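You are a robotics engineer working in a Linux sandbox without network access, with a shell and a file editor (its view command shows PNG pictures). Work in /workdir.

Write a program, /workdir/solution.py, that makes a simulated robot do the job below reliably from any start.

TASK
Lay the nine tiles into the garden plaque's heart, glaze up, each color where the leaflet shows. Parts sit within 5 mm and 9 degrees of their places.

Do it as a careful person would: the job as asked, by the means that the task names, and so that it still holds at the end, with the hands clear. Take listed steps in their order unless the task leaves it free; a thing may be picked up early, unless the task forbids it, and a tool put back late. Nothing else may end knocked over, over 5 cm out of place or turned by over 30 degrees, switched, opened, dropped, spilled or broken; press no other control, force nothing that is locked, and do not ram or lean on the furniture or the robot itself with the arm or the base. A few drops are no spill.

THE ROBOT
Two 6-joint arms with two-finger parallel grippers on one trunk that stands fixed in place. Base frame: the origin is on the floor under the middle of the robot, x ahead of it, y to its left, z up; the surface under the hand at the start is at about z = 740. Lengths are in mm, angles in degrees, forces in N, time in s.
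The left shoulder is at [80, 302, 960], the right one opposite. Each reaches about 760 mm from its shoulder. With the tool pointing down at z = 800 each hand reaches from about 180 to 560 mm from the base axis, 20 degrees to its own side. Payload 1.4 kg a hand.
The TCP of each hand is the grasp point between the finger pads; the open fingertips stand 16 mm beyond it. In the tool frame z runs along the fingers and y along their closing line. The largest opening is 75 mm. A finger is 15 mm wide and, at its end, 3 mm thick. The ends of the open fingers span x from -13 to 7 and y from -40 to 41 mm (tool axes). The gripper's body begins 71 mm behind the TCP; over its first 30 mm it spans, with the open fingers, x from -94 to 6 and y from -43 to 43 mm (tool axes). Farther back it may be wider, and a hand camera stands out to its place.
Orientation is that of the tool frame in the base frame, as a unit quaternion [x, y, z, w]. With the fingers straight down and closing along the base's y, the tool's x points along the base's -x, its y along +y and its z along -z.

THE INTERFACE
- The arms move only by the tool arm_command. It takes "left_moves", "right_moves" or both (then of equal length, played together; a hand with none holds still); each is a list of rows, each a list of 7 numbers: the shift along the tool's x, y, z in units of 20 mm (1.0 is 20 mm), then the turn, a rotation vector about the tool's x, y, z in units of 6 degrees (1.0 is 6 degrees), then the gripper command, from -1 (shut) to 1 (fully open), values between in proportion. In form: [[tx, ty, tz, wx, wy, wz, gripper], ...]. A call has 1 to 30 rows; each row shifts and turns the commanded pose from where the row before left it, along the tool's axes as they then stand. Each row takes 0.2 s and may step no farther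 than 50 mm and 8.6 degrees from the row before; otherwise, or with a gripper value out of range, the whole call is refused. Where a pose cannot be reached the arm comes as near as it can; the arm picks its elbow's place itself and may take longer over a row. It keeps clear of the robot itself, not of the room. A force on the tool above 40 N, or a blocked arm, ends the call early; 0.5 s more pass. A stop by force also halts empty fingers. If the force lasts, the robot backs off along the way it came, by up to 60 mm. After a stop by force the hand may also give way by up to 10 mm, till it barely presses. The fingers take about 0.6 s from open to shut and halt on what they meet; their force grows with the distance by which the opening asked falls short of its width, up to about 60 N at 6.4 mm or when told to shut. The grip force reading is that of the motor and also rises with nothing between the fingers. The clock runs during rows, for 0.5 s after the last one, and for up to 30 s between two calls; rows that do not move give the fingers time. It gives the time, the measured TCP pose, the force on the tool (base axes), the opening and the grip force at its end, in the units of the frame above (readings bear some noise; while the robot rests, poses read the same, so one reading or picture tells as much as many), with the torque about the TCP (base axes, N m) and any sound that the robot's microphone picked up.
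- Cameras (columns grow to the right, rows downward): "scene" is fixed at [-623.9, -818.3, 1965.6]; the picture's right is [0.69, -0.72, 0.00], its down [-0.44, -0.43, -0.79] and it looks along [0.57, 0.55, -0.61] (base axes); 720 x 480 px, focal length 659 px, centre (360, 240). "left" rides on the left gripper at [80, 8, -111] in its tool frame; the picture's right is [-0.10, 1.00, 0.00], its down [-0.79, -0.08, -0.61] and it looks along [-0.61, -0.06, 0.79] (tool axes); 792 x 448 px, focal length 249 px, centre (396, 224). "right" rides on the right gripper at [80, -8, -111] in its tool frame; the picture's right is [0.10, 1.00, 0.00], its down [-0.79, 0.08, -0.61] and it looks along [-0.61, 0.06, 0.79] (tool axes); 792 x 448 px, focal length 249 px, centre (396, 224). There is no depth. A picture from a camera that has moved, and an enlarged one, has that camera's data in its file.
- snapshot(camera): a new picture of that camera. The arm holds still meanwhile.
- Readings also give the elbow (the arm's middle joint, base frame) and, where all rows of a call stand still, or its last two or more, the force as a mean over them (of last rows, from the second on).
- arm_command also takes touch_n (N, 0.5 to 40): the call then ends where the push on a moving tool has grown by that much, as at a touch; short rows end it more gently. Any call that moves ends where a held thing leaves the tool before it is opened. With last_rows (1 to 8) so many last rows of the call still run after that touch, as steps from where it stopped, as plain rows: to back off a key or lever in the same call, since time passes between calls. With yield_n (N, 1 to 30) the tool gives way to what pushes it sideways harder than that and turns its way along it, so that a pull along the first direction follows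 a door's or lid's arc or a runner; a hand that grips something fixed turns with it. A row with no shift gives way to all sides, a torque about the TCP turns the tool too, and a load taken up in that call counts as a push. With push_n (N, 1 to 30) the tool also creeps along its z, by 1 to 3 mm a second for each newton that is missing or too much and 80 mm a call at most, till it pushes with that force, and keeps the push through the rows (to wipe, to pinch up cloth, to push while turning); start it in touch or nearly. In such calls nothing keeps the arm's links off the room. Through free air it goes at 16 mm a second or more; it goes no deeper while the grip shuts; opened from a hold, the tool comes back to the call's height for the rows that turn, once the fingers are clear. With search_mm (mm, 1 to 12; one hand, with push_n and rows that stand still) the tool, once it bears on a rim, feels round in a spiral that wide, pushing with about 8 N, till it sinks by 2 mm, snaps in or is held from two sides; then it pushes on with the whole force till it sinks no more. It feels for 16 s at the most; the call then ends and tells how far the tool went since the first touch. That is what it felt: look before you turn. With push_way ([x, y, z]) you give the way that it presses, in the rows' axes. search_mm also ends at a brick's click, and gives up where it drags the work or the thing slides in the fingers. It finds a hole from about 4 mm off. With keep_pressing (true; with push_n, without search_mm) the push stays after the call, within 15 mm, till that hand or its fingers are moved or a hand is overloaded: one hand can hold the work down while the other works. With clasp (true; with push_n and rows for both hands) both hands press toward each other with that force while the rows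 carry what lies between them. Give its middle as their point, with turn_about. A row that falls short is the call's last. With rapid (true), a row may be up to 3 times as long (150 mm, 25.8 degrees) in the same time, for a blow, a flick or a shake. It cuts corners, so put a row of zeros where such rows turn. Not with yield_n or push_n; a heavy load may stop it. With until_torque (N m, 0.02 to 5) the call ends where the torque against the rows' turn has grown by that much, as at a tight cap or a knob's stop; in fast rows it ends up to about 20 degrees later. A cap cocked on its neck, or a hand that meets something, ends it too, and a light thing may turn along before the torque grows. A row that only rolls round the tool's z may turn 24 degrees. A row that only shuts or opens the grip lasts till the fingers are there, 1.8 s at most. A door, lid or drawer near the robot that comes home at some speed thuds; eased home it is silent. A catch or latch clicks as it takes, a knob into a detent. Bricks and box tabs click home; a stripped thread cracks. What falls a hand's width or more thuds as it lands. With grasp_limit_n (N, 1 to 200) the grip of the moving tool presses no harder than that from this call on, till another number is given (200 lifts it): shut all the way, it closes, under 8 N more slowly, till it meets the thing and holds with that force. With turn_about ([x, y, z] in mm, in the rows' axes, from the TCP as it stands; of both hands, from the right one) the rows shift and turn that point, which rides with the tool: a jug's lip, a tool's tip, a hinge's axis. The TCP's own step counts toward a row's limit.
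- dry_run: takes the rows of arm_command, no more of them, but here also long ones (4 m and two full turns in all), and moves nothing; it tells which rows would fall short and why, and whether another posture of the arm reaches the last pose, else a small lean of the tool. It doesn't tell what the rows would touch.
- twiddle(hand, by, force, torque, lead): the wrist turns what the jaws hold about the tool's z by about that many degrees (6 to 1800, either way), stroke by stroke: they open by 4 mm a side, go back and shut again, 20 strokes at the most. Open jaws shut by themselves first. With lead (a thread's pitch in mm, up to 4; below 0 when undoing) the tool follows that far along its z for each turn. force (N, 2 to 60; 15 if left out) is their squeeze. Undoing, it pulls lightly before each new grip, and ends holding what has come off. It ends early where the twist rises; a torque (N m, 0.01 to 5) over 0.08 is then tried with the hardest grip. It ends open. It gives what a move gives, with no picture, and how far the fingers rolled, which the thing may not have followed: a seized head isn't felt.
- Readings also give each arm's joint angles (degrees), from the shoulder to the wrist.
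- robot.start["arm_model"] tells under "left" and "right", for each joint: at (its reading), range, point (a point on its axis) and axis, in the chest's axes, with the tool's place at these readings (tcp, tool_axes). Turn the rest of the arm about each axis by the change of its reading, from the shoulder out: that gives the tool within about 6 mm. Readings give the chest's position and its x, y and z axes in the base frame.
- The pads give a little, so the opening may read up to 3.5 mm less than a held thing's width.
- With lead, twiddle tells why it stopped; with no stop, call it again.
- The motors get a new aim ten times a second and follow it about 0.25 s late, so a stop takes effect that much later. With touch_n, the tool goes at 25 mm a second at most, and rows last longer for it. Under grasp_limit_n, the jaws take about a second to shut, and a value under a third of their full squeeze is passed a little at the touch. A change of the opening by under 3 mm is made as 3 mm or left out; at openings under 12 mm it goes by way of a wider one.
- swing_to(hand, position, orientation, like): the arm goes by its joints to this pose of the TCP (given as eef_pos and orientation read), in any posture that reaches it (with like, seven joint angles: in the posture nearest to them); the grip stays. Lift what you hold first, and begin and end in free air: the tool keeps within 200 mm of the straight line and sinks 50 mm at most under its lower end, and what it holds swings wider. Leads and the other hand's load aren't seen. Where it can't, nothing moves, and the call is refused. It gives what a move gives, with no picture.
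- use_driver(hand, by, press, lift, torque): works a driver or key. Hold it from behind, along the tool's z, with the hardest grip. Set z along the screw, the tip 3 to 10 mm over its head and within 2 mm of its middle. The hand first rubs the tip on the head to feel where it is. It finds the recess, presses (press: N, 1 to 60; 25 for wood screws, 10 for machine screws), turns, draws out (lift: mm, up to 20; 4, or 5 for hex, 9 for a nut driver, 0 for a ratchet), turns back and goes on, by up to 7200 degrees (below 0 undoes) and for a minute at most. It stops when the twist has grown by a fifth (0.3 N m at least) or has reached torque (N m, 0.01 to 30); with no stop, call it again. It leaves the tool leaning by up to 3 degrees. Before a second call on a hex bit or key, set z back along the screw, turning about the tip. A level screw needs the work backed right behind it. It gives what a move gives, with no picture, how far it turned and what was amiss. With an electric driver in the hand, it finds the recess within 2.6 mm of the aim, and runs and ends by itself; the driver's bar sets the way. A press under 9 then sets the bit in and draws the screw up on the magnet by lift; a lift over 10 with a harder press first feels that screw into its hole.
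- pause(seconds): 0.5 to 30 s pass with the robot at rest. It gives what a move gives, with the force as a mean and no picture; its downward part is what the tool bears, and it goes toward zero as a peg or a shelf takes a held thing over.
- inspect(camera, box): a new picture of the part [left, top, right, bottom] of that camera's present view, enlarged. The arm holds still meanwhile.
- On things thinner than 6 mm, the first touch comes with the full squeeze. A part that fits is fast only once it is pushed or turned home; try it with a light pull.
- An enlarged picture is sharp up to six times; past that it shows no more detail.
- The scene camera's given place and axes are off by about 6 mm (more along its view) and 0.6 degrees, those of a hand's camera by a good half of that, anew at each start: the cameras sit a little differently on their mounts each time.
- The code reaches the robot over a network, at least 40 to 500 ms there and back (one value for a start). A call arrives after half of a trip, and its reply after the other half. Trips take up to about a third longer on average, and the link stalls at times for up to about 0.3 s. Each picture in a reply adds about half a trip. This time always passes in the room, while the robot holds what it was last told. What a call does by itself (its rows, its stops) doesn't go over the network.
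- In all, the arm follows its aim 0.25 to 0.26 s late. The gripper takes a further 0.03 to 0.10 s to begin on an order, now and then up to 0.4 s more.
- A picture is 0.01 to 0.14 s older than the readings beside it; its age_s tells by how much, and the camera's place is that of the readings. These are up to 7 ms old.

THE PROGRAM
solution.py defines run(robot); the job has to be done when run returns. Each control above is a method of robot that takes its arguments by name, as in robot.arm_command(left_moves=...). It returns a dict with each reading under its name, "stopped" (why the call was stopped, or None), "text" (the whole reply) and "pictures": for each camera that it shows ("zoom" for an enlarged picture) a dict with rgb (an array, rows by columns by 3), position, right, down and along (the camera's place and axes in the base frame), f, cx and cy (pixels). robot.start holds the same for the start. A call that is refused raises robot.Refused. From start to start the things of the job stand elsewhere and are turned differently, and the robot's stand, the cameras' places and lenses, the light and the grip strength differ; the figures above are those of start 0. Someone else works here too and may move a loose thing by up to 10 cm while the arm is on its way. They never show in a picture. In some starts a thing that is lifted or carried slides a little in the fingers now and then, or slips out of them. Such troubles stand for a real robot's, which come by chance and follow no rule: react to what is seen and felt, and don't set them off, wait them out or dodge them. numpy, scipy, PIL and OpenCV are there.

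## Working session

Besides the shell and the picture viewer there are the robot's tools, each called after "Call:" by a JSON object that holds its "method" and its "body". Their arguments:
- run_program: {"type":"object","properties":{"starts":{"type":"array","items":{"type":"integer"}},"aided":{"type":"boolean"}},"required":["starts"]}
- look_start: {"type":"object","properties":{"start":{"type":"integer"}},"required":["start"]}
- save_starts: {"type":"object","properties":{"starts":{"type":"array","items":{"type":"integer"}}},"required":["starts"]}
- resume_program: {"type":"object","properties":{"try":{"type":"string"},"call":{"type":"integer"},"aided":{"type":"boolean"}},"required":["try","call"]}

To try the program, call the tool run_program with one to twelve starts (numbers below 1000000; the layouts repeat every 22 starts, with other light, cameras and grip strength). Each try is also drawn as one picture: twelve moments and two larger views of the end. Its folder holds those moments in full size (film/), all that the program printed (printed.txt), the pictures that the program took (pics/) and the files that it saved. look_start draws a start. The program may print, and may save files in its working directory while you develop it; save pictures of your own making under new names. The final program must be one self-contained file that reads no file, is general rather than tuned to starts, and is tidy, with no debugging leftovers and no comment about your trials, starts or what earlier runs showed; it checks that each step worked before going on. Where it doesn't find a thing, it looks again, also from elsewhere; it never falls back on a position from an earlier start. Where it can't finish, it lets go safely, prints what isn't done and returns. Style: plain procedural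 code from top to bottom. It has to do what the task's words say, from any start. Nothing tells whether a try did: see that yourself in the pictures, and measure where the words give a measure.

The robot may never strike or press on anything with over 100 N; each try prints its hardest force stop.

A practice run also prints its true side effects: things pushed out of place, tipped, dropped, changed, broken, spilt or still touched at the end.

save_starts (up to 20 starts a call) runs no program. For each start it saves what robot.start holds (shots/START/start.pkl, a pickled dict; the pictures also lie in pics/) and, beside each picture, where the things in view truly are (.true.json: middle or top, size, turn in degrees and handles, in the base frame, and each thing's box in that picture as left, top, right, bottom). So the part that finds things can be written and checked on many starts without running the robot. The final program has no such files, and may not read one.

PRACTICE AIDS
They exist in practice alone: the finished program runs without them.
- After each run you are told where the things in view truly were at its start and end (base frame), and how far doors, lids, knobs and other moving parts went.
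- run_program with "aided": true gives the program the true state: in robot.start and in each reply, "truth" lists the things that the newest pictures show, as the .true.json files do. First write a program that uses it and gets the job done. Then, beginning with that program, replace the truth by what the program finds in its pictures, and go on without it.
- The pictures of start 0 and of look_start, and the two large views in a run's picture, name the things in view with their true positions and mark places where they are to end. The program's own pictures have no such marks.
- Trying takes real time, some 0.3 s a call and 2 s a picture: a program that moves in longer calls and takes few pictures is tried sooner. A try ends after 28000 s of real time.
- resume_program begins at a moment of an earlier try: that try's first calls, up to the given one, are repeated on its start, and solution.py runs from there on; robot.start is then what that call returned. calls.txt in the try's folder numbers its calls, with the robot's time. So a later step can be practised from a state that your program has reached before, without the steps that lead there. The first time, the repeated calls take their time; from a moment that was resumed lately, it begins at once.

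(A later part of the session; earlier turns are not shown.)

```bash
cd /workdir && cat src/d_move.py src/e_learn.py src/e_map.py src/f_survey.py
```

```text
# ---------------------------------------------------------------- moving

SAFE = TABLE + 125.0
NIMBLE = np.diag([1.0, 0, 0, 1, 0, 1])
FRICTION = np.array([0, 0.95, 0, 0.35, 0, 0])
SAG = np.array([0, -0.05, -0.3, 0.25, 0, 0])
SAG_PER_LOAD = np.array([0, -0.35, -0.3, -0.3, 0, 0]) / 1000


class Setback(Exception):
    """A step did not go as planned."""


def stated_camera(picture):
    frame = pose(picture["position"])
    frame[:3, :3] = Rotation.from_matrix(np.c_[picture["right"], picture["down"], picture["along"]]).as_matrix()
    return frame


def make_arm(robot, hand):
    q = np.delete(robot.start["arm_model"][hand]["at"], 2)
    mount = inverse(forward(hand, q)) @ stated_camera(robot.start["pictures"][hand])
    return Record(hand=hand, q=q, aim=q, grip=1.0, width=75.0, parked=False, held=None, hold=None,
                  zero=np.zeros(6), stand=np.zeros(3), drift=np.zeros(3), stated_mount=mount, mount=mount, sightings=[])


def tool_of(arm):
    return tool_at(arm, arm.q)


def jacobian(arm, q, hold=np.eye(4)):
    """Shift and turn of a frame that rides on the tool, per degree of each joint."""
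    here = tool_at(arm, q) @ hold
    return np.array([between(here, tool_at(arm, q + 0.1 * unit) @ hold) / 0.1 for unit in np.eye(6)]).T


def take_readings(arm, reply):
    """The joint readings are coarse, so the TCP reading refines them."""
    arm.q = np.delete(reply[arm.hand + "_joint angles"], 2)
    slope = jacobian(arm, arm.q)[:3]
    miss = reply[arm.hand + "_eef_pos"] - forward(arm.hand, arm.q)[:3, 3]
    arm.q = arm.q + slope.T @ np.linalg.solve(slope @ slope.T + 25 * np.eye(3), miss)
    arm.width = reply[arm.hand + "_gripper_width"]


def send(cell, arm, aims, **options):
    """Command the joint aims one after the other, in rows short enough for the interface and on its 0.1 mm grid."""
    frames = [forward(arm.hand, arm.aim)]
    for before, after in zip([arm.aim, *aims], aims):
        step = between(frames[-1], forward(arm.hand, after))
        count = int(max(np.linalg.norm(step[:3]) / 46, np.linalg.norm(step[3:]) / 8)) + 1
        frames += [forward(arm.hand, q) for q in np.linspace(before, after, count + 1)[1:]]
    for frame in frames:
        frame[:3, 3] = frame[:3, 3].round(1)
    steps = [between(np.eye(4), inverse(a) @ b) for a, b in zip(frames, frames[1:])]
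    rows = [[*map(float, step / (20, 20, 20, 6, 6, 6)), float(arm.grip)] for step in steps]
    for first in range(0, len(rows), 30):
        reply = cell.robot.arm_command(**{arm.hand + "_moves": rows[first:first + 30]}, **options)
        take_readings(arm, reply)
        if reply["stopped"] or "out of reach" in reply["text"]:
            arm.aim = arm.q
            raise Setback(f"the {arm.hand} arm stopped short: {reply['stopped'] or 'out of reach'}")
    arm.aim = aims[-1]


def set_fingers(cell, arm, width, **options):
    arm.grip = np.clip(width / 37.5 - 1, -1, 1)
    send(cell, arm, [np.where((0, 1, 1, 0, 0, 0), arm.q + sag(arm), arm.aim)] * 3, **options)


def eased(count):
    return 0.5 - 0.5 * np.cos(np.linspace(0, np.pi, count + 1)[1:])


def swing_coordinates(arm, tool):
    """Radius, azimuth and height about the shoulder, and the tool's attitude against that azimuth."""
    offset = tool[:3, 3] - shoulder(arm.hand)
    attitude = pose(turn=(0, 0, -bearing(offset))) @ tool @ pose(turn=(0, -180, 0))
    return np.r_[np.hypot(*offset[:2]), bearing(offset), offset[2],
                 Rotation.from_matrix(attitude[:3, :3]).as_euler("ZYX", degrees=True)]


def swing_pose(arm, radius, azimuth, height, turn, lean, roll):
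    """The pose at these coordinates, drawn in toward the shoulder as far as reach demands."""
    attitude = pose(turn=(0, 0, azimuth + turn)) @ pose(turn=(0, lean, 0)) @ pose(turn=(roll, 0, 0))
    for shorter in np.arange(radius, radius - 300, -3.0):
        tool = shifted(attitude @ pose(turn=(0, 180, 0)), shoulder(arm.hand) + shorter * direction(azimuth) + height * UP)
        if joints_at(arm, tool)[2] + arm.zero[2] > JOINT_LOW[2]:
            break
    return tool


def within_limits(q):
    return np.clip(q, JOINT_LOW - (0, 0, 4, 0, 0, 0), JOINT_HIGH)


def travel(cell, arm, goal):
    """Swing the tool to the goal, with its height and attitude changing evenly on the way."""
    arm.parked = False
    a, b = swing_coordinates(arm, tool_of(arm)), swing_coordinates(arm, goal)
    rows = 1.6 * np.linalg.norm((b - a) / (42, 4.5, 42, 7, 7, 7))
    stops = np.linspace(a, b, int(rows / 24) + 2)
    for a, b in zip(stops, stops[1:]):
        count = int(rows / (len(stops) - 1)) + 4
        aims = [within_limits(joints_at(arm, swing_pose(arm, *(a + (b - a) * t)))) for t in eased(count)]
        send(cell, arm, aims + aims[-1:] * 2)


def sag(arm):
    """How far each joint's aim has to lie from its reading for friction to hold nothing."""
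    return SAG + (arm.held.radius ** 2 if arm.held else 0) * SAG_PER_LOAD


def hoist(cell, arm, goal, hold=np.eye(4)):
    """Take a frame that rides on the tool up or down to the goal; the elbow, which would stick and slip, rests."""
    q = arm.q.copy()
    for _ in range(4):
        miss = between(tool_at(arm, q) @ hold, goal)[[0, 1, 2, 5]]
        q[[0, 1, 3, 5]] += np.linalg.solve(jacobian(arm, q, hold)[np.ix_([0, 1, 2, 5], [0, 1, 3, 5])], miss)
    start = np.where((0, 1, 1, 1, 0, 0), arm.q + sag(arm) + np.sign(q - arm.q) * FRICTION, arm.aim)
    aims = [within_limits(start + (q - arm.q) * t) for t in eased(int(abs(q[1] - arm.q[1]) / 1.5) + 4)]
    send(cell, arm, aims + aims[-1:])


def rise(cell, arm, height):
    """Take the TCP straight up to the height, if it is lower."""
    tool = tool_of(arm)
    if tool[2, 3] < height - 8:
        hoist(cell, arm, shifted(tool, (height - tool[2, 3]) * UP))


def trim(cell, arm, goal, hold, across, upward, rounds=8):
    """Bring a frame that rides on the tool to the goal, within so many mm across and upward.

    The light joints move it across while a shiver frees them of friction; a jolt of the shoulder sets its height.
    """
    for _ in range(rounds):
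        miss, slope = between(tool_of(arm) @ hold, goal), jacobian(arm, arm.q, hold)
        if np.hypot(*miss[:2]) < across and abs(miss[2]) < upward and abs(miss[5]) < across:
            return
        step = np.clip(miss[2] / slope[2, 1], -0.7, 0.7) * (abs(miss[2]) > 0.8 * upward)
        miss, slope = (miss - step * slope[:, 1])[[0, 1, 5]], slope[[0, 1, 5]]
        aim = arm.aim + 0.8 * NIMBLE @ slope.T @ np.linalg.solve(slope @ NIMBLE @ slope.T, miss)
        aim[1:3] = (arm.q + sag(arm))[1:3]
        jolt = 1.4 * np.sign(step) + 1.7 * step
        send(cell, arm, [within_limits(aim + (0, j, 0, 0, 0, shiver))
                         for j, shiver in ((jolt, 1), (step, -1), (step, 0.7), (step, 0))])


def anchor(cell, arm):
    """Rows are relative, so state the aim outright now and then, in free air."""
    frame = forward(arm.hand, arm.aim)
    take_readings(arm, cell.robot.swing_to(hand=arm.hand, position=frame[:3, 3].round(1).tolist(),
                                           orientation=Rotation.from_matrix(frame[:3, :3]).as_quat().tolist(),
                                           like=np.insert(arm.aim, 2, 0).tolist()))


def park(cell, arm):
    if not arm.parked:
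        rise(cell, arm, SAFE)
        travel(cell, arm, tool_pose((300, 500 * SIDE[arm.hand], 950), 30 * SIDE[arm.hand], 0))
        arm.parked = True


def fly(cell, arm, goal):
    """Take the empty hand to a goal in free air, with the other arm out of its way."""
    for other in cell.arms:
        if other is not arm:
            park(cell, other)
    rise(cell, arm, SAFE)
    arm.drift = np.zeros(3)
    travel(cell, arm, goal)
    anchor(cell, arm)

# ---------------------------------------------------------------- learning the arms

LOOSE = np.array([15, 15, 15, 3, 3, 3])
CALIBRATED = np.array([2.5, 2.5, 2.5, 0.4, 0.4, 0.4])


def look(cell, arm, around=None):
    """A view from the hand's camera; with points given, enlarged around them."""
    if around is None:
        picture = cell.robot.snapshot(camera=arm.hand)["pictures"][arm.hand]
    else:
        lens = cell.robot.start["pictures"][arm.hand]
        size = np.array(lens["rgb"].shape[1::-1])
        pixels = project(make_view(lens, tool_of(arm) @ arm.mount), around)[0].clip(0, size)
        half = size * np.clip(((np.ptp(pixels, axis=0) + 24) / size).max(), 0.2, 1) / 2
        middle = ((pixels.min(0) + pixels.max(0)) / 2).clip(half, size - half)
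        box = [int(round(v)) for v in (*(middle - half), *(middle + half))]
        picture = cell.robot.inspect(camera=arm.hand, box=box)["pictures"]["zoom"]
    arm.q = backward(arm.hand, stated_camera(picture) @ inverse(arm.stated_mount))
    tool = tool_of(arm)
    return make_view(picture, tool @ arm.mount, tool, arm.width)


def viewpoint(target, distance, heading, lean):
    """A tool pose whose camera has the target clear of the fingers."""
    tool = tool_pose((0, 0, 0), heading, lean)
    return shifted(tool, target - apply(tool, np.array([80, 0, -111]) + distance * np.array([-0.26, 0, 0.966])))


def sight_fingers(cell, arm):
    """Find how the camera sits on the hand from where it sees the open fingers."""
    fingers = make_fingers(arm.width)
    tips = np.array([(6, y, z) for y in (-52, 52) for z in (-8, 24)], float)
    view = look(cell, arm, apply(tool_of(arm), tips))
    view.free[3:-3, 3:-3] = 1
    tries = []
    for depth in (-6, -3, 0, 3, 6):
        view.camera = shifted(arm.mount, depth * arm.mount[:3, 2])
        score, pixel, _ = slide(view, fingers, [fingers.pose], int(0.06 * view.f), 0.004 * view.f)[0]
        expected, distance = project(view, np.zeros((1, 3)))
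        tries.append((score, shifted(view.camera, view.camera[:3, :2] @ (expected[0] - pixel) * distance[0] / view.f)))
    view.camera = max(tries, key=lambda item: item[0])[1]
    fit(view, [fingers], [np.full(6, 1e-3)], [3, 3, 3, 0.3, 0.3, 0.3], [], (6, 4, 3, 2))
    if support(view, fingers, []) < 0.75:
        return False
    arm.mount = view.camera
    return True


def adjust(cell):
    """Fit the arms' joint offsets and the plaque's place to all sightings of the plaque."""
    arms = [arm for arm in cell.arms if arm.sightings]
    spread = np.tile([3, 3, 3, 3, 3, 3, 1.5, 1.5, 1.5], len(arms))

    def misses(x):
        cell.plaque.pose = pose((x[0], x[1], TABLE), (0, 0, x[2]))
        for arm, own in zip(arms, x[3:].reshape(-1, 9)):
            arm.zero, arm.stand = own[:6], own[6:]
        gaps = [between(tool_at(arm, q), cell.plaque.pose @ seen @ inverse(arm.mount)) / (1, 1, 1, 0.3, 0.3, 0.3)
                for arm in arms for q, seen in arm.sightings]
        return np.r_[np.ravel(gaps), x[3:] / spread]

    frame = cell.plaque.pose
    start = np.concatenate([[*frame[:2, 3], bearing(frame[:3, 0])]] + [np.r_[arm.zero, arm.stand] for arm in arms])
    return np.abs(misses(least_squares(misses, start, loss="soft_l1", f_scale=2, max_nfev=12).x)).max()


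def sight_plaque(cell, arm):
    view, known = look(cell, arm), cell.plaque.pose
    cell.survey.append((arm, arm.q, view))
    if find_plaque(view, cell.plaque) < 0.8:
        cell.plaque.pose = known
        return False
    arm.sightings.append((arm.q, inverse(cell.plaque.pose) @ view.camera))
    adjust(cell)
    return True


def calibrate(cell, arm):
    """Look at the fingers and, from several postures, at the plaque."""
    s, mounted = SIDE[arm.hand], False
    for y in (0, 150 * s, -100 * s, 350 * s):
        mounted = mounted or sight_fingers(cell, arm)
        fly(cell, arm, viewpoint(np.array([500, y, TABLE]), 350, -35 * s, 18))
        if sight_plaque(cell, arm) and mounted:
            break
    if not (mounted and arm.sightings):
        raise Setback(f"the {arm.hand} camera did not find the plaque and its own fingers")
    middle = cell.plaque.pose[:3, 3] + RIM * UP
    azimuth = bearing(middle - shoulder(arm.hand))
    for distance, turn, lean in ((400, 0, 42), (270, 55 * s, 28), (200, 0, 30), (250, -35 * s, 25), (290, 30 * s, 8)):
        fly(cell, arm, viewpoint(middle, distance, azimuth + turn, lean))
        sight_plaque(cell, arm)
    if len(arm.sightings) < 3:
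        raise Setback(f"the {arm.hand} camera saw too little of the plaque")




# ---------------------------------------------------------------- mapping the table

MAP_CORNER, MAP_SHAPE = np.array([100, -800]), (848, 1600)
CLUTTER = TABLE + 70.0


def disc(radius):
    return cv2.getStructuringElement(cv2.MORPH_ELLIPSE, (2 * radius + 1,) * 2)


def map_cells(points):
    return np.int32(points[:, :2] - MAP_CORNER + 0.5).clip(0, np.subtract(MAP_SHAPE, 1))


def heights_at(heights, points):
    return heights[tuple(map_cells(points).T)]


def clearance(heights, points):
    return (points[:, 2] - heights_at(heights, points)).min()


def relief(cell, without, margin):
    """Heights of all that stands on the table, millimetre by millimetre, with a margin round each thing."""
    plaque = cell.plaque
    shapes = [(apply(plaque.pose, at_height(outline, 0)), TABLE + height)
              for outline, height in ((arc((0, 0), RADIUS, 0, 354, 6), RIM), (plaque.outline, FLOOR))]
    for tile in cell.tiles:
        if tile is not without and tile.pose is not None:
            glaze = apply(tile.pose, at_height(tile.outline, THICK / 2))
            shapes.append((glaze, glaze[:, 2].max()))
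    heights = np.full(MAP_SHAPE, TABLE, np.float32)
    for outline, height in shapes:
        cv2.fillPoly(heights, [map_cells(outline)[:, ::-1].copy()], float(height))
    return np.maximum(cv2.dilate(heights, disc(margin)), cell.clutter)


def map_clutter(cell, views):
    """Where no view shows bare table, and neither the plaque nor a tile lies, something is taken to stand."""
    points = at_height(np.mgrid[:MAP_SHAPE[0]:4, :MAP_SHAPE[1]:4].reshape(2, -1).T + MAP_CORNER + 2.0, TABLE)
    shape = (MAP_SHAPE[0] // 4, MAP_SHAPE[1] // 4)
    cell.clutter = np.full(MAP_SHAPE, TABLE, np.float32)
    known = heights_at(relief(cell, None, 20), points) > TABLE
    around = ~known & (np.linalg.norm(points - cell.plaque.pose[:3, 3], axis=1) < 2.5 * RADIUS)
    for view in views:
        pixels, depth = project(view, points)
        pixels = pixels.reshape(*shape, 2)
        seen = (look_up(view.free, pixels).ravel() > 0) & (depth > 20)
        colours = look_up(cv2.blur(view.image, (3, 3)), pixels).reshape(-1, 3) + 1
        tints = colours / colours.sum(1)[:, None]
        if (seen & around).sum() > 1000:
            known |= seen & (np.linalg.norm(tints - np.median(tints[seen & around], axis=0), axis=1) < 0.03)
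    taken = cv2.dilate(cv2.erode(np.uint8(~known).reshape(shape), disc(3)), disc(5))
    cell.clutter[cv2.resize(taken, MAP_SHAPE[::-1], interpolation=cv2.INTER_NEAREST) > 0] = CLUTTER


# ---------------------------------------------------------------- finding the tiles

SURE = 0.8
SURVEY = ((450, 200, 930, 35, 8), (420, 420, 930, -15, 10), (300, 350, 950, 0, 0), (330, 60, 950, -40, 0))


def bodies_of(cell):
    return [cell.plaque, *cell.tiles]


def survey(cell, arm):
    """Take pictures of the arm's half of the table."""
    s = SIDE[arm.hand]
    for x, y, z, heading, lean in SURVEY:
        fly(cell, arm, tool_pose((x, s * y, z), s * heading, lean))
        view = look(cell, arm)
        cell.survey.append((arm, arm.q, view))


def apparent_size(view, tile, spot):
    ray = spot - view.camera[:3, 3]
    distance = np.linalg.norm(ray)
    return 1.8 * tile.radius * view.f / distance * np.sqrt(abs(ray[2]) / distance)


def spot_tile(cell, tile, views):
    """Set the tile's pose from whichever of the views shows it best; gives how sure that is."""
    spots = [(merit * min(1, apparent_size(view, tile, spot) / 35) ** 2, spot, view)
             for view in views for merit, spot in likely_spots(view, tile, 2)]
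    best = (0.0, None)
    for _, spot, view in sorted(spots, key=lambda item: -item[0])[:10]:
        camera = view.camera
        score = best_fit(view, tile, search(view, tile, spot, TABLE, 22)[:3], 20 * LEVEL, CALIBRATED, [], (5, 3, 2))
        score *= min(1, apparent_size(view, tile, spot) / 25) ** 0.5
        if score > best[0]:
            best = (score, tile.pose)
        view.camera = camera
        if score > 0.92:
            break
    score, tile.pose = best
    return score


def spot_tiles(cell):
    for arm, q, view in cell.survey:
        view.camera = tool_at(arm, q) @ arm.mount
    return [spot_tile(cell, tile, [view for _, _, view in cell.survey]) for tile in cell.tiles]


def look_down(cell, point):
    """Bring the nearer arm's camera over the point."""
    arm = min(cell.arms, key=lambda arm: np.linalg.norm(shoulder(arm.hand) - point) - 100 * (not arm.parked))
    offset = point - shoulder(arm.hand)
    arm.grip = 1.0
    fly(cell, arm, viewpoint(point, 290, bearing(offset), np.clip((np.hypot(*offset[:2]) - 350) / 10, 12, 35)))
    return arm


def find_again(cell, tile):
    """Look for a tile about where it was last known, and then all over the table."""
    known = tile.pose
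    if known is not None:
        view = look(cell, look_down(cell, np.r_[known[:2, 3], TABLE]))
        score = spot_tile(cell, tile, [view])
        log('again', tile.name, score, tile.pose is not None and between(known, tile.pose))
        if score > 0.75:
            tile.lost = False
            return
    for arm in sorted(cell.arms, key=lambda arm: arm.parked):
        cell.survey.clear()
        survey(cell, arm)
        if spot_tile(cell, tile, [view for _, _, view in cell.survey]) > 0.75:
            tile.lost = False
            return
    tile.pose = known
    raise Setback(f"the {tile.name} tile is nowhere to be seen")
```

```bash
cd /workdir && cat src/g_plan.py src/h_watch.py src/i_work.py
```

```text
# ---------------------------------------------------------------- planning

PAD, CORNER = np.array([2.0, 0.0, 13.0]), np.array([6.5, 0.0, 15.6])
FINGERTIP = pose(CORNER)
OPEN, SPARE = 75.0, 20.0
LEANS = (0, 8, 15, 21, 27, 32, 37, 42, 46, 50, 53)


def hand_points(width):
    """Points all over the underside of the fingers, the gripper's body and the camera, in the tool frame."""
    points = [(x, s * (width / 2 + y), z) for z, back, thick in ((15.6, -4, 2.7), (11, -9, 3.5), (6, -14, 4.5),
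                                                                 (-12, -31, 8), (-35, -52, 18), (-62, -92, 32))
              for x in np.linspace(back, 6.5, 5) for y in (0, thick) for s in (1, -1)]
    points += [(x, y, -72) for x in (-85, -40, 8) for y in (-54, 0, 54)]
    points += [(84 + x, y, -116 + z) for x, z in ((13, 0), (9, 9), (0, 13), (-30, -10)) for y in (-19, 0, 19)]
    return np.array(points, float)


def true_grips(tile):
    """Ways to pinch the tile squarely near its middle, by two flat sides if it can be."""
    grips = []
    for heading in np.arange(0, 360, 7.5):
        along, across = direction(heading), direction(heading + 90)
        s, t = tile.outline @ along[:2], tile.outline @ across[:2]
        sides = s[t < t.min() + 0.2], s[t > t.max() - 0.2]
        low, high = max(side.min() for side in sides), min(side.max() for side in sides)
        at = np.clip(0, low + 12, high - 12) if high - low > 24 else (low + high) / 2
        flats = sum(side.min() < at - 5 and side.max() > at + 5 for side in sides)
        if low < high + 1.5 and abs(at) < 13 and np.ptp(t) + SPARE < OPEN:
            grips.append(Record(heading=heading, point=at * along + (t.min() + t.max()) / 2 * across, depth=7.0,
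                                width=np.ptp(t), opening=np.ptp(t) + SPARE, rough=False, cost=2 - flats + abs(at) / 8))
    return grips


def rough_grips(tile):
    """Pinches that meet the tile's sides aslant or off its middle; friction holds it well enough to fetch it."""
    points, normals = outline_points(tile, 0.5)
    grips = []
    for heading in np.arange(0, 360, 7.5):
        along, across = direction(heading), direction(heading + 90)
        s, t = points @ along, points @ across
        for at in np.arange(max(-21, s.min() + 5), min(13, s.max() - 5), 3.0):
            touched = [np.argmax(np.where(np.abs(s - at) < 4, side * t, -np.inf)) for side in (1, -1)]
            slants = np.degrees(np.arcsin(normals[touched] @ along)) * (np.abs(s[touched] - at) > 3.4)
            middle = t[touched].mean()
            span = 2 * np.abs(t[np.abs(s - at) < 14] - middle).max()
            if max(*np.abs(slants), abs(slants.sum())) < 33 and span < OPEN - 9:
                grips.append(Record(heading=heading, point=at * along + middle * across, depth=9.5,
                                    width=np.ptp(t[touched]), opening=min(OPEN, span + SPARE), rough=True,
                                    cost=4 + np.abs(slants).sum() / 12 + abs(at) / 7 + max(0, span - 55) / 4))
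    return grips


def grip_pose(grip, lean):
    """The tool in the tile's frame, with the fingers' lowest corner at the grip's depth below the glaze."""
    tool = tool_pose((0, 0, 0), grip.heading, lean)
    return shifted(tool, np.r_[(grip.point - apply(tool, PAD))[:2], THICK / 2 - grip.depth - apply(tool, CORNER)[2]])


def awkwardness(way, frame, heights):
    """The cost of holding a tile this way while it lies in the frame; infinite if the hand cannot get there."""
    tool = frame @ way.tool
    return way.cost + strain(way.arm, tool) if clearance(heights, apply(tool, way.hand)) > 2 else np.inf


def ways_to_hold(cell, grips, frame, heights):
    """The ways that an arm can hold a tile that lies in the frame, with their costs, cheapest first."""
    found = []
    for grip in grips:
        hand = hand_points(grip.opening)
        for lean in LEANS:
            tool = grip_pose(grip, lean)
            for arm in cell.arms:
                way = Record(arm=arm, grip=grip, lean=lean, tool=tool, hand=hand, cost=grip.cost + (lean / 30) ** 2)
                found.append((awkwardness(way, frame, heights), way))
    return sorted((item for item in found if item[0] < np.inf), key=lambda item: item[0])


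def varied(ways, count):
    """The first few of the ways, no two with the same arm and heading."""
    kinds = {}
    for _, way in ways:
        kinds.setdefault((way.arm.hand, way.grip.heading), way)
    return list(kinds.values())[:count]


def free_stops(heights):
    """Poses on the table, handy for the arms, with room to put a tile down and take it again."""
    room = cv2.distanceTransform(np.uint8(heights <= TABLE), cv2.DIST_L2, 3)
    spots = [np.array([x, y]) for x in range(275, 560, 25) for y in range(-500, 501, 25)]
    chosen = []
    for spot in sorted(spots, key=lambda spot: np.hypot(spot[0] - 380, 0.6 * spot[1])):
        if room[tuple(spot - MAP_CORNER)] > 75 and all(np.hypot(*(spot - other)) > 90 for other in chosen):
            chosen.append(spot)
    return [pose((*spot, TABLE + THICK / 2), (0, 0, turn)) for spot in chosen[:8] for turn in range(0, 360, 15)]


def plan(cell, tile):
    """The next move for the tile: a way to take it, and a stop on the table if that way cannot lay it."""
    heights, grips = relief(cell, tile, 4), true_grips(tile)
    lays = ways_to_hold(cell, grips, shifted(cell.plaque.pose @ tile.place, 14 * UP), heights)
    takes = ways_to_hold(cell, grips, tile.pose, heights)
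    options = [(laying + taking / 2, take, None) for taking, take in takes for laying, lay in lays
               if lay.arm is take.arm and lay.lean == take.lean
               and (lay.grip.heading - take.grip.heading) % 360 in tile.turns]
    if not takes or takes[0][0] > 8:
        takes = sorted(takes + ways_to_hold(cell, rough_grips(tile), tile.pose, heights), key=lambda item: item[0])
    if takes and lays:
        for stop in free_stops(heights):
            onward = min(15, *(awkwardness(way, stop, heights) for way in varied(lays, 3)))
            options += [(2.5 + onward + (awkwardness(way, tile.pose, heights) + awkwardness(way, stop, heights)) / 3,
                         way, stop) for way in varied(takes, 5)]
    cost, way, stop = min(options, key=lambda option: option[0], default=(np.inf, None, None))
    return (way, stop) if cost < np.inf else (None, None)


# ---------------------------------------------------------------- looking closely

FREE = np.array([1, 1, 1, 2, 2, 2])
FIXED = np.full(6, 1e-3)


def surroundings(tile, frame, margin):
    return apply(frame, prism(arc((0, 0), np.hypot(*tile.outline.T).max() + margin, 0, 315, 45), -THICK / 2, THICK / 2))


def follow_camera(arm, view):
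    """Take the fitted camera's word for where the hand is."""
    arm.drift = arm.drift + (view.camera @ inverse(arm.mount) - tool_of(arm))[:3, 3]


def flattened(frame, level):
    return pose((*frame[:2, 3], level + THICK / 2), (0, 0, bearing(frame[:3, 0])))


def shifts_of(view, body, turns, reach):
    """The body's pose, turned and slid level to where the picture suggests, best first."""
    origin = body.pose[:3, 3]
    scale = view.f / project(view, origin[None])[1][0]
    frames = [nudged(body.pose, np.r_[0, 0, 0, 0, 0, turn]) for turn in turns]
    found = slide(view, body, frames, int(min(reach * scale, 110)) + 2, max(1.5, 0.8 * scale))
    return [shifted(frame, at_level(view, pixel, origin[2]) - origin) for _, pixel, frame in found]


def on_plaque(cell, tile):
    return cdist(apply(tile.pose, tile.corners)[:, :2], cell.plaque.pose[None, :2, 3]).min() < RADIUS - 3


def watch(cell, arm, tile, reach):
    """Look closely at a tile that should lie within reach mm of its pose, and bring that up to date."""
    known = tile.pose
    if on_plaque(cell, tile):
        return examine(cell, arm, tile)
    view = look(cell, arm, surroundings(tile, known, reach))
    frames = [known] + shifts_of(view, tile, range(-8, 9, 4), reach)[:2]
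    score = best_fit(view, tile, frames, 10 * LEVEL, CALIBRATED, bodies_of(cell), narrowing(view, known[:3, 3], 2.5))
    log('watch', tile.name, round(score, 2), between(known, tile.pose), 'cam', between(tool_of(arm) @ arm.mount, view.camera))
    if score < 0.65:
        tile.pose = known
        return False
    follow_camera(arm, view)
    return True


def see_held(arm, view, reach):
    """Find how the tile sits in the fingers, if that is within reach mm of how it sat."""
    tile, tool = arm.held, view.camera @ inverse(arm.mount)
    known = tile.pose = tool @ arm.hold
    pad = apply(tool, PAD)
    frames = [known, shifted(known, -UP)] + shifts_of(view, tile, (-6, -3, 0, 3, 6), reach)[:1]
    for angles in (), (-6, 6, -14, 14):
        frames += [pose(pad, angle * tool[:3, 1]) @ pose(-pad) @ frame for angle in angles for frame in frames[::2]]
        score = best_fit(view, tile, frames, 3 * FREE, FIXED, [], narrowing(view, pad, reach / 2))
        if score > 0.85:
            break
    log('held', tile.name, round(score, 2), between(known, tile.pose), 'lvl', tile.pose[2, :2] * 57.3, 'depth %.1f' % (THICK / 2 - apply(inverse(tile.pose) @ tool, CORNER)[2]))
    if score < 0.6:
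        tile.pose = known
        raise Setback(f"the {tile.name} tile is not seen in the fingers")
    arm.hold = inverse(tool) @ tile.pose


def see_plaque(cell, arm, view):
    """Find where the hand is from the plaque's edges, and then how the laid tiles lie."""
    plaque, given, best = cell.plaque, view.camera, (0.0, view.camera)
    for reach, shift in (4, 0), (2, 0), (9, 0), (3, 3), (3, -3):
        view.camera = shifted(given, shift * given[:3, 1])
        fit(view, [plaque], [FIXED], CALIBRATED * (1 + (reach > 5)), bodies_of(cell), narrowing(view, plaque.pose[:3, 3], reach))
        best = max(best, (support(view, plaque, bodies_of(cell)), view.camera), key=lambda item: item[0])
        if best[0] > 0.8:
            break
    score, view.camera = best
    log('plaque', round(score, 2), reach, between(given, view.camera))
    if score < 0.6:
        view.camera = given
        return False
    follow_camera(arm, view)
    if arm.held:
        arm.held.pose = view.camera @ inverse(arm.mount) @ arm.hold
    for tile in cell.tiles:
        if tile.laid:
            known = tile.pose
            frames = [known] + shifts_of(view, tile, (-3, 0, 3), 5)[:1]
            if best_fit(view, tile, frames, 2 * LEVEL, FIXED, bodies_of(cell), narrowing(view, known[:3, 3], 2)) < 0.6:
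                tile.pose = known
    return True


def regain_plaque(cell, arm):
    """Search a full picture for the plaque, which someone may have moved with all that lies in it."""
    view, known = look(cell, arm), cell.plaque.pose
    given, riders = view.camera, [tile for tile in cell.tiles if tile.pose is not None and on_plaque(cell, tile)]
    if find_plaque(view, cell.plaque) < 0.6:
        cell.plaque.pose = known
        raise Setback("the plaque is not in sight")
    found = given @ inverse(view.camera) @ cell.plaque.pose
    cell.plaque.pose = pose((*found[:2, 3], TABLE), (0, 0, bearing(found[:3, 0])))
    for tile in riders:
        tile.pose = cell.plaque.pose @ inverse(known) @ tile.pose


def raised(tile):
    """How far the tile's highest corner stands above those of a tile that lies in the heart."""
    return apply(tile.pose, tile.corners)[:, 2].max() - (TABLE + FLOOR + THICK)


def examine(cell, arm, tile):
    """Look at the plaque and a tile on it: flat in the heart if the picture allows, else propped up."""
    tile.laid, bodies = False, bodies_of(cell)
    view = look(cell, arm, surroundings(tile, tile.pose, 55))
    if not see_plaque(cell, arm, view):
        regain_plaque(cell, arm)
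        raise Setback("the plaque was not where it had been")
    known, windows = tile.pose, narrowing(view, tile.pose[:3, 3], 3)
    tile.pose = flattened(known, TABLE + FLOOR)
    frames = [tile.pose] + shifts_of(view, tile, range(-9, 10, 3), 12)[:2]
    level = best_fit(view, tile, frames, 4 * LEVEL, FIXED, bodies, windows)
    flat = tile.pose
    frames = [flat, known] + [nudged(flat, np.r_[0, 0, rise, tilt * direction(angle)]) for angle in range(0, 360, 45)
                              for rise, tilt in ((3, 7), (7, 16)) if level < 0.9]
    free = best_fit(view, tile, frames, 3 * FREE, FIXED, bodies, windows)
    log('EXAMINE', tile.name, 'flat %.2f' % level, between(cell.plaque.pose @ tile.place, flat)[[0, 1, 5]], 'free %.2f raised %.1f' % (free, raised(tile)), between(cell.plaque.pose @ tile.place, tile.pose))
    if max(level, free) < 0.6:
        tile.pose = known
        return False
    if raised(tile) < 3.5 or free < level + 0.05:
        tile.pose, tile.laid = flat, True
    return True


# ---------------------------------------------------------------- taking and laying tiles

SQUEEZE = 25.0
HOVER = 30.0
CARRY = TABLE + 52.0
RELEASE = RIM + 4.0 - FLOOR


def come_down(cell, arm, goal, hold):
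    """Line up a frame that rides on the tool above the goal and lower it there."""
    trim(cell, arm, goal, hold, 1.5, np.inf)
    hoist(cell, arm, goal, hold)
    log('  down', between(tool_of(arm) @ hold, goal), arm.aim - arm.q)


def approach(cell, arm, tile, tool):
    """Take the empty hand high over a tool pose and make sure that the tile still lies as it did."""
    planned = tile.pose
    fly(cell, arm, shifted(tool, (SAFE - tool[2, 3]) * UP))
    if not watch(cell, arm, tile, 25):
        tile.lost = True
        raise Setback(f"the {tile.name} tile is not where it was seen")
    if np.abs(between(planned, tile.pose)).max() > 15:
        raise Setback(f"the {tile.name} tile has moved")


def take(cell, tile, way):
    """Pinch the tile by the top of its sides and lift it."""
    arm, grip, tip = way.arm, grip_pose(way.grip, way.lean, DEPTH), pose(CORNER)
    arm.grip = 1.0
    approach(cell, arm, tile, tile.pose @ grip)
    arm.grip = (way.grip.width + SPARE) / 37.5 - 1
    travel(cell, arm, shifted(tile.pose @ grip, HOVER * UP))
    come_down(cell, arm, tile.pose @ grip @ tip, tip)
    if way.lean < 45 and not watch(cell, arm, tile, 6):
        raise Setback(f"the {tile.name} tile is not between the fingers")
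    trim(cell, arm, tile.pose @ grip @ tip, tip, 1.5, 1.2)
    miss = between(tool_of(arm) @ tip, tile.pose @ grip @ tip)
    log('  before closing', miss)
    if np.abs(miss[:3]).max() > 2.5:
        raise Setback(f"the fingers did not come to rest around the {tile.name} tile")
    set_fingers(cell, arm, 0, grasp_limit_n=SQUEEZE)
    log('  closed', arm.width, round(way.grip.width, 1), DEV.reply[arm.hand + '_grasp_force'], between(tool_of(arm) @ tip, tile.pose @ grip @ tip))
    if not -5 < arm.width - way.grip.width < 3:
        raise Setback(f"the fingers did not close on the {tile.name} tile")
    arm.held, arm.hold, tile.laid = tile, inverse(tool_of(arm)) @ tile.pose, False
    arm.hold[1, 3] -= apply(arm.hold, way.grip.point)[1]
    rise(cell, arm, tool_of(arm)[2, 3] + CARRY - apply(tile.pose, tile.corners)[:, 2].min())
    log('  lifted', (tool_of(arm) @ arm.hold)[2, 3] - 7.5, arm.aim - arm.q)


def let_go(cell, arm):
    """Open the fingers a little and draw them straight up."""
    set_fingers(cell, arm, arm.width + 14)
    arm.held = None
    rise(cell, arm, SAFE)


def set_down(cell, arm, stop):
    """Put the held tile down on the table."""
    tile = arm.held
    travel(cell, arm, shifted(stop, (CARRY - TABLE) * UP) @ inverse(arm.hold))
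    see_held(arm, look(cell, arm, surroundings(tile, tool_of(arm) @ arm.hold, 10)), 6)
    hoist(cell, arm, shifted(stop, -3 * UP), arm.hold)
    log('  set down', between(tool_of(arm) @ arm.hold, stop))
    tile.pose = flattened(tool_of(arm) @ arm.hold, TABLE)
    let_go(cell, arm)


def gaps(points, outline):
    """Distances of the points from a polygon, below zero inside it."""
    outline = np.float32(outline[:, :2])
    return -np.array([cv2.pointPolygonTest(outline, (float(x), float(y)), True) for x, y in points[:, :2]])


def seats(cell, tile):
    """Two poses over the tile's place: clear of the laid tiles to come down, and clear of the rim to let go."""
    back = inverse(cell.plaque.pose)
    laid = [apply(back @ other.pose, at_height(other.outline, 0)) for other in cell.tiles if other.laid]
    edge = apply(tile.place, at_height(np.vstack([tile.outline + t * (np.roll(tile.outline, -1, 0) - tile.outline)
                                                  for t in np.arange(0, 1, 1 / (1 + 60 // len(tile.outline)))]), 0))

    def room(shift):
        points = edge + np.r_[shift, 0]
        return (-gaps(points, cell.plaque.outline),
                min([9] + [min(gaps(points, other).min(), gaps(other, points).min()) for other in laid]))

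    def coming_down(shift):
        return max(0, 4.0 - room(shift)[1]) ** 2 + 0.03 * shift @ shift

    def letting_go(shift):
        wall, tiles = room(shift)
        return max(0, 2.5 - wall.min()) ** 2 + 0.2 * max(0, 1.2 - tiles) ** 2 + 0.02 * shift @ shift

    start = dict(initial_simplex=[(0, 0), (1, 0), (0, 1)], xatol=0.05)
    shifts = [minimize(cost, np.zeros(2), method="Nelder-Mead", options=start).x for cost in (coming_down, letting_go)]
    log('  entry', shifts[0], 'seat', shifts[1])
    return [cell.plaque.pose @ shifted(tile.place, np.r_[shift, RELEASE]) for shift in shifts]


def hover_over_place(cell, arm):
    """Carry the held tile over its place, level, and see how it and the plaque lie."""
    tile = arm.held
    for _ in range(3):
        above = shifted(cell.plaque.pose @ tile.place, (RELEASE + HOVER + 5) * UP)
        arm.hold = min((arm.hold @ pose(turn=(0, 0, turn)) for turn in tile.turns),
                       key=lambda hold: strain(arm, above @ inverse(hold)))
        travel(cell, arm, above @ inverse(arm.hold))
        view = look(cell, arm, surroundings(tile, shifted(above, -20 * UP), 60))
        see_held(arm, view, 6)
        if not see_plaque(cell, arm, view):
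            regain_plaque(cell, arm)
        elif np.abs(between(tile.pose, above)[3:]).max() < 3:
            return
    raise Setback(f"the {tile.name} tile does not come level over its place")


def lay(cell, arm):
    """Lower the held tile beside its neighbours, line it up over its place and let go."""
    tile = arm.held
    arm.drift = np.zeros(3)
    hover_over_place(cell, arm)
    entry, seat = seats(cell, tile)
    come_down(cell, arm, entry, arm.hold)
    trim(cell, arm, entry, arm.hold, 2.5, 1.5)
    for _ in range(7):
        view = look(cell, arm, surroundings(tile, tool_of(arm) @ arm.hold, 45))
        see_held(arm, view, 3)
        if not see_plaque(cell, arm, view):
            break
        miss = between(tile.pose, seat)
        log('  miss', miss, arm.aim - arm.q)
        if np.hypot(*miss[:2]) < 0.9 and abs(miss[5]) < 1.2 and miss[2] > -3.5:
            tile.pose = shifted(seat, -RELEASE * UP)
            let_go(cell, arm)
            return
        if miss[2] < -3:
            trim(cell, arm, entry, arm.hold, 1.5, 1.5)
        trim(cell, arm, seat, arm.hold, 0.7, 1.5)
    raise Setback(f"the {tile.name} tile did not come to rest over its place")


# ---------------------------------------------------------------- sliding tiles

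def fingertip_ways(cell, start, end, heights, headings, leans):
    """Ways for the shut fingers' lowest corner to go from one point to another, with their costs."""
    points = hand_points(0)
    for arm in cell.arms:
        for heading in headings(arm):
            for lean in leans:
                attitude = tool_pose((0, 0, 0), heading, lean) @ pose(-CORNER)
                tools = [shifted(attitude, point) for point in np.linspace(start, end, 6)]
                cost = (lean / 30) ** 2 + strain(arm, tools[0]) + strain(arm, tools[-1])
                if cost < np.inf and min(clearance(heights, apply(tool, points)) for tool in tools) > 2:
                    yield Record(arm=arm, cost=cost, start=tools[0], end=tools[-1])


def draw_near(cell, tile):
    """Slide a tile that no grip reaches toward the robot, with a fingertip on its glaze."""
    heights, ways = relief(cell, tile, 6), []
    middle = apply(tile.pose, THICK / 2 * UP)
    nearest = min(cell.arms, key=lambda arm: np.linalg.norm(shoulder(arm.hand) - middle))
    inward = bearing(shoulder(nearest.hand) - middle)
    for turn in range(-60, 61, 15):
        for length in (40, 70, 100, 130):
            step = length * direction(inward + turn)
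            swept = np.vstack([surroundings(tile, shifted(tile.pose, t * step), 2) for t in np.linspace(0.3, 1, 8)])
            if clearance(heights, swept + UP) > 0:
                touch = middle + 0.35 * tile.radius * direction(inward + turn)
                for way in fingertip_ways(cell, touch, touch + step, heights,
                                          lambda arm: [inward + 180] * (arm is nearest), range(20, 57, 4)):
                    ways.append((way.cost - length * np.cos(np.radians(turn)) / 20, way, step))
    if not ways:
        raise Setback(f"the {tile.name} tile is out of reach")
    _, way, step = min(ways, key=lambda item: item[0])
    arm, planned = way.arm, tile.pose
    arm.grip = 1.0
    approach(cell, arm, tile, way.start)
    start, end = (shifted(tool, (tile.pose - planned)[:3, 3]) for tool in (way.start, way.end))
    arm.grip = -1.0
    travel(cell, arm, shifted(start, HOVER * UP))
    trim(cell, arm, start @ pose(CORNER), pose(CORNER), 2, np.inf)
    hoist(cell, arm, shifted(start, -PRESS * UP))
    log('  pressed', between(tool_of(arm), start), arm.aim - arm.q, DEV.reply[arm.hand + '_ft_force'])
    before = tool_of(arm)
    aims = [joints_at(arm, shifted(start, t * (end - start)[:3, 3] - PRESS * UP)) for t in eased(16)]
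    send(cell, arm, [within_limits(aim) for aim in aims])
    log('  dragged', between(before, tool_of(arm)), step, arm.aim - arm.q, DEV.reply[arm.hand + '_ft_force'])
    tile.pose = shifted(tile.pose, (apply(tool_of(arm), CORNER) - apply(before, CORNER)) * (1, 1, 0))
    rise(cell, arm, SAFE)
    tile.lost = True


PRESS = 25.0
```

```bash
cd /workdir && cat dev/harness.py dev/x8.py dev/load.py dev/t14.py dev/build.sh; ls runs
```

```text
# ==== dev harness
import pickle, time, traceback, copy
np.set_printoptions(precision=2, suppress=True, linewidth=200)
DEV = Record(looks=[], file=open('log.txt', 'w'), t=0.0, truth=None, reply=None, calls=0, moves=[], marks={})
def log(*a):
    print('%6.1f' % DEV.t, *a, file=DEV.file, flush=True)
class Spy:
    def __init__(self, robot):
        self.r, self.start, self.Refused = robot, robot.start, robot.Refused
    def __getattr__(self, name):
        def call(**kw):
            reply = getattr(self.r, name)(**kw)
            DEV.calls += 1
            DEV.t = reply.get('time_s', DEV.t)
            if reply.get('truth') is not None: DEV.truth = reply['truth']
            if name == 'arm_command':
                DEV.reply = reply
                extra = [l for l in reply['text'].split('\n') if not l.startswith(('left_', 'right_', 'chest', 'time_s')) and 'joints allow' not in l and 'stops so far' not in l]
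                if reply['stopped'] or extra: log('TEXT', reply['stopped'], extra)
            return reply
        return call
_look, _send = look, send
def send(cell, arm, aims, **kw):
    q, aim = arm.q, arm.aim
    _send(cell, arm, aims, **kw)
    DEV.moves.append(dict(t=DEV.t, call=DEV.calls, hand=arm.hand, q0=q, aim0=aim, q=arm.q, aim=arm.aim, n=len(aims), width=arm.width, force=DEV.reply[arm.hand + '_ft_force'], by=traceback.extract_stack()[-2].name + '/' + traceback.extract_stack()[-3].name))
def look(cell, arm, around=None):
    view = _look(cell, arm, around)
    DEV.looks.append(dict(t=DEV.t, call=DEV.calls, hand=arm.hand, q=arm.q.copy(), width=arm.width, f=view.f, centre=view.centre, camera=view.camera,
        mount=arm.mount, png=cv2.imencode('.jpg', view.image.astype(np.uint8)[..., ::-1], [cv2.IMWRITE_JPEG_QUALITY, 98, cv2.IMWRITE_JPEG_SAMPLING_FACTOR, cv2.IMWRITE_JPEG_SAMPLING_FACTOR_444])[1], jpg=True, truth=DEV.truth, view=view,
        poses={b.name: b.pose for b in [cell.plaque, *cell.tiles]}, laid=[t.name for t in cell.tiles if t.laid], held=arm.held and arm.held.name, hold=arm.hold))
    if len(DEV.looks) > 1 and 'view' in DEV.looks[-2]:
        DEV.looks[-2].update(fitted=DEV.looks[-2].pop('view').camera)
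    log('look', len(DEV.looks) - 1, arm.hand, 'f=%d' % view.f, 'call', DEV.calls)
    return view
def dump(cell):
    if DEV.looks and 'view' in DEV.looks[-1]: DEV.looks[-1].update(fitted=DEV.looks[-1].pop('view').camera)
    pickle.dump(dict(looks=DEV.looks, moves=DEV.moves, marks=DEV.marks, arms=[vars(a) for a in cell.arms], poses={b.name: b.pose for b in [cell.plaque, *cell.tiles]}), open('log.pkl', 'wb'))
def mark(cell, name):
    DEV.marks[DEV.calls] = copy.deepcopy(dict(arms=cell.arms, plaque=cell.plaque, tiles=cell.tiles, lenses={h: {k: v for k, v in p.items()} for h, p in cell.robot.start['pictures'].items()} if not DEV.marks else None))
    log('MARK', name, 'call', DEV.calls, 'cpu %.0f' % time.process_time())
def new_cell(robot):
    robot = Spy(robot)
    clutter = np.full(MAP_SIZE[::-1], TABLE, np.float32); clutter[:70] = 1000
    return Record(robot=robot, arms=[make_arm(robot, h) for h in SIDE], plaque=make_plaque(), tiles=[make_tile(n) for n in PATTERN], survey=[], clutter=clutter)
def resumed(robot, run, call):
    marks = pickle.load(open('/workdir/runs/%s/log.pkl' % run, 'rb'))['marks']
    robot = Spy(robot); robot.start = dict(pictures=marks[min(marks)]['lenses']); DEV.calls = call
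    clutter = np.full(MAP_SIZE[::-1], TABLE, np.float32); clutter[:70] = 1000
    m = marks[call]
    return Record(robot=robot, arms=m['arms'], plaque=m['plaque'], tiles=m['tiles'], survey=[], clutter=clutter)
def run(robot):
    cell = new_cell(robot)
    try:
        for arm in cell.arms:
            calibrate(cell, arm); survey(cell, arm)
            log('cal', arm.hand, len(arm.sightings), 'worst', adjust(cell), arm.zero, arm.stand, cell.plaque.pose[:3, 3], bearing(cell.plaque.pose[:3, 0]))
        log('spotted', np.array(spot_tiles(cell)))
        for tile in cell.tiles:
            for attempt in range(5):
                mark(cell, tile.name)
                try:
                    if tile.lost or tile.pose is None: find_again(cell, tile)
                    way, stop = plan(cell, tile)
                    if way is None: log('NO WAY', tile.name); draw_near(cell, tile); continue
                    log('PLAN', tile.name, way.arm.hand, way.grip.heading, way.lean, 'stop' if stop is not None else 'direct')
                    take(cell, tile, way)
                    if stop is not None: set_down(cell, way.arm, stop); continue
                    lay(cell, way.arm); examine(cell, way.arm, tile)
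                    break
                except Setback as e:
                    log('SETBACK', e)
                    for arm in cell.arms:
                        if arm.held: let_go(cell, arm)
            dump(cell)
    except Exception:
        log(traceback.format_exc()); print('EXC')
    dump(cell)
import glob,pickle,json,time,sys,os
for _f in sorted(glob.glob('/workdir/src/[a-w]_*.py')): exec(compile(open(_f).read(),_f,'exec'),globals())
np.set_printoptions(precision=2,suppress=True,linewidth=190)
def camera_of(p):
    out = np.eye(4)
    out[:3] = np.c_[p["right"], p["down"], p["along"], p["position"]]
    out[:3, :3] = Rotation.from_matrix(out[:3, :3]).as_matrix()
    return out
def draw(view, bodies, name=None, scale=2, others=None):
    im = cv2.resize(view.image.astype(np.uint8), None, fx=scale, fy=scale, interpolation=cv2.INTER_CUBIC)
    bodies=[b for b in bodies if b.pose is not None]
    for body in bodies:
        rows = visible_edges(view, body, [b for b in (others or bodies) if b.name!='fingers'])
        if not len(rows): continue
        _, pixels, normal, _ = edge_geometry(view, body.pose, rows)
        offset, weight = find_edges(view, pixels, normal, 3)
        for u, o, w in zip(pixels, offset, weight):
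            cv2.circle(im, tuple(((u + .5) * scale).astype(int)), 1, (0, 255, 0) if abs(o) < 1.2 and w > .3 else (255, 0, 0), -1)
    if name: save(im,name)
    return im
def save(im,name): cv2.imwrite('/workdir/tmp/' + name + '.png', np.ascontiguousarray(im[..., ::-1]))
def sheet(ims,cols,name):
    ims=list(ims);ims+=[ims[0]*0]*(-len(ims)%cols)
    save(np.vstack([np.hstack(ims[i:i+cols]) for i in range(0,len(ims),cols)]),name)
def truth(s):
    T={}
    for c in('scene','left','right'):
        for t in json.load(open(f'/workdir/shots/{s%22}/pics/000_{c}.true.json'))['things']: T[t['name'].split()[0] if 'tile' in t['name'] else t['name']]=t
    return T
def load_run(d):
    R=pickle.load(open(glob.glob(f'/workdir/runs/{d}/log.pkl')[0],'rb'));R['arms']={a['hand']:Record(**a) for a in R['arms']};return R
def view_of(R,i,final=True):
    e=R['looks'][i];arm=R['arms'][e['hand']]
    cam=tool_at(arm,e['q'])@arm.mount if final else e['camera']
    return make_view(dict(rgb=cv2.imdecode(e['png'],1)[...,::-1] if e.get('jpg') else cv2.imdecode(e['png'],1),f=e['f'],cx=e['centre'][0]+.5,cy=e['centre'][1]+.5),cam,cam@inverse(arm.mount if final else e['mount']),e['width'])

def log(*a): print(*a)
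def scene_at(R,i,after=True):
    """view, plaque, tiles as fitted after look i"""
    v=view_of(R,i,False);e=R['looks'][i]
    if after: v.camera=e['fitted']
    P=(R['looks'][i+1]['poses'] if i+1<len(R['looks']) else R['poses']) if after else e['poses']
    B=[make_plaque()]+[make_tile(n) for n in PATTERN]
    for b in B: b.pose=P[b.name]; b.laid=b.name in e['laid']
    if e['held'] and after:
        n=R['looks'][min(i+1,len(R['looks'])-1)]
        for b in B:
            if b.name==e['held']: b.pose=v.camera@inverse(e['mount'])@(n['hold'] if n['hand']==e['hand'] else e['hold'])
    return v,B
def show(run,ids,cols=2,marks=True):
    R=load_run(run);ims=[]
    for i in ids:
        v,B=scene_at(R,i);im=draw(v,B if marks else [],scale=1)
        im=np.ascontiguousarray(cv2.resize(im,(792,448))[::-1,::-1]);cv2.putText(im,str(i),(5,25),0,.8,(255,255,0),2);ims.append(im)
    sheet(ims,cols,'a')
def moves(run,t0,t1):
    R=load_run(run)
    for m in R['moves']:
        if t0<=m['t']<=t1:
            a=R['arms'][m['hand']];a.drift=np.zeros(3)
            print('%.1f %-18s n%2d'%(m['t'],m['by'][:18],m['n']),'z %.1f aimz %.1f'%(tool_at(a,m['q'])[2,3],tool_at(a,m['aim'])[2,3]),'dq',m['q']-m['q0'],'lead',m['aim']-m['q'],'F',np.array(m['force']))
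    print(m['q'])
exec(open('load.py').read())
def true_cell(s,dx=0):
    T=truth(s)
    arms=[Record(hand=h,zero=np.zeros(6),stand=np.array([-dx,0,0.]),drift=np.zeros(3)) for h in SIDE]
    cell=Record(arms=arms,plaque=make_plaque(),tiles=[make_tile(n) for n in PATTERN],clutter=np.full(MAP_SHAPE,TABLE,np.float32))
    cell.clutter[:70]=CLUTTER
    cell.plaque.pose=pose((*(T['garden plaque']['centre'][:2] if 'garden plaque' in T else {3:(565,-50),4:(565,0),17:(515,-50)}.get(s,(515,-50))),740),(0,0,-45))
    for t in cell.tiles:
        if t.name in T:
            t.pose=pose((*T[t.name]['centre'][:2],747.5),(0,0,T[t.name]['yaw']))
            t.pose=t.pose@pose(np.r_[-(t.outline.min(0)+t.outline.max(0))/2,0])
    for n,t in T.items():
        if 'jar' in n: cv2.fillPoly(cell.clutter,[map_cells(arc(t['centre'][:2],40,0,350,10))[:,::-1].copy()],CLUTTER)
    return cell
if __name__=='__main__':
    dx=float(sys.argv[1])
    for s in map(int,sys.argv[2:]):
        cell=true_cell(s,dx);out=[];t0=time.time()
        for t in cell.tiles:
            o=t.name[:2]+':'
            for k in range(3):
                way,stop=plan(cell,t)
                if way is None: o+='NONE%d'%min(np.hypot(*(t.pose[:3,3]-shoulder(h))[:2]) for h in SIDE);break
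                o+='%s%d'%(way.arm.hand[0].upper(),way.lean)+('~%.1f'%way.grip.cost if way.grip.rough else '')
                if stop is None: break
                o+='>';t.pose=stop
            t.pose=cell.plaque.pose@t.place;out.append(o)
        print(s,' '.join(out),'%.0fs'%(time.time()-t0),flush=True)
#!/bin/bash
cd /workdir && cat src/[a-w]_*.py dev/harness.py dev/$1.py > solution.py && python3 -m py_compile solution.py
002_start1
004_start5
005_start5
006_start1
006_start14
006_start8
007_start1
007_start2
007_start3
007_start4
007_start6
007_start7
008_start10
008_start17
008_start21
008_start3
009_start10
009_start3
010_start3
011_start3
012_start10
012_start17
012_start3
013_start10
014_start10
015_start1
015_start10
016_start10
016_start3
017_start0
017_start1
017_start10
017_start3
018_start10
019_start10
020_start0
020_start17
020_start3
```

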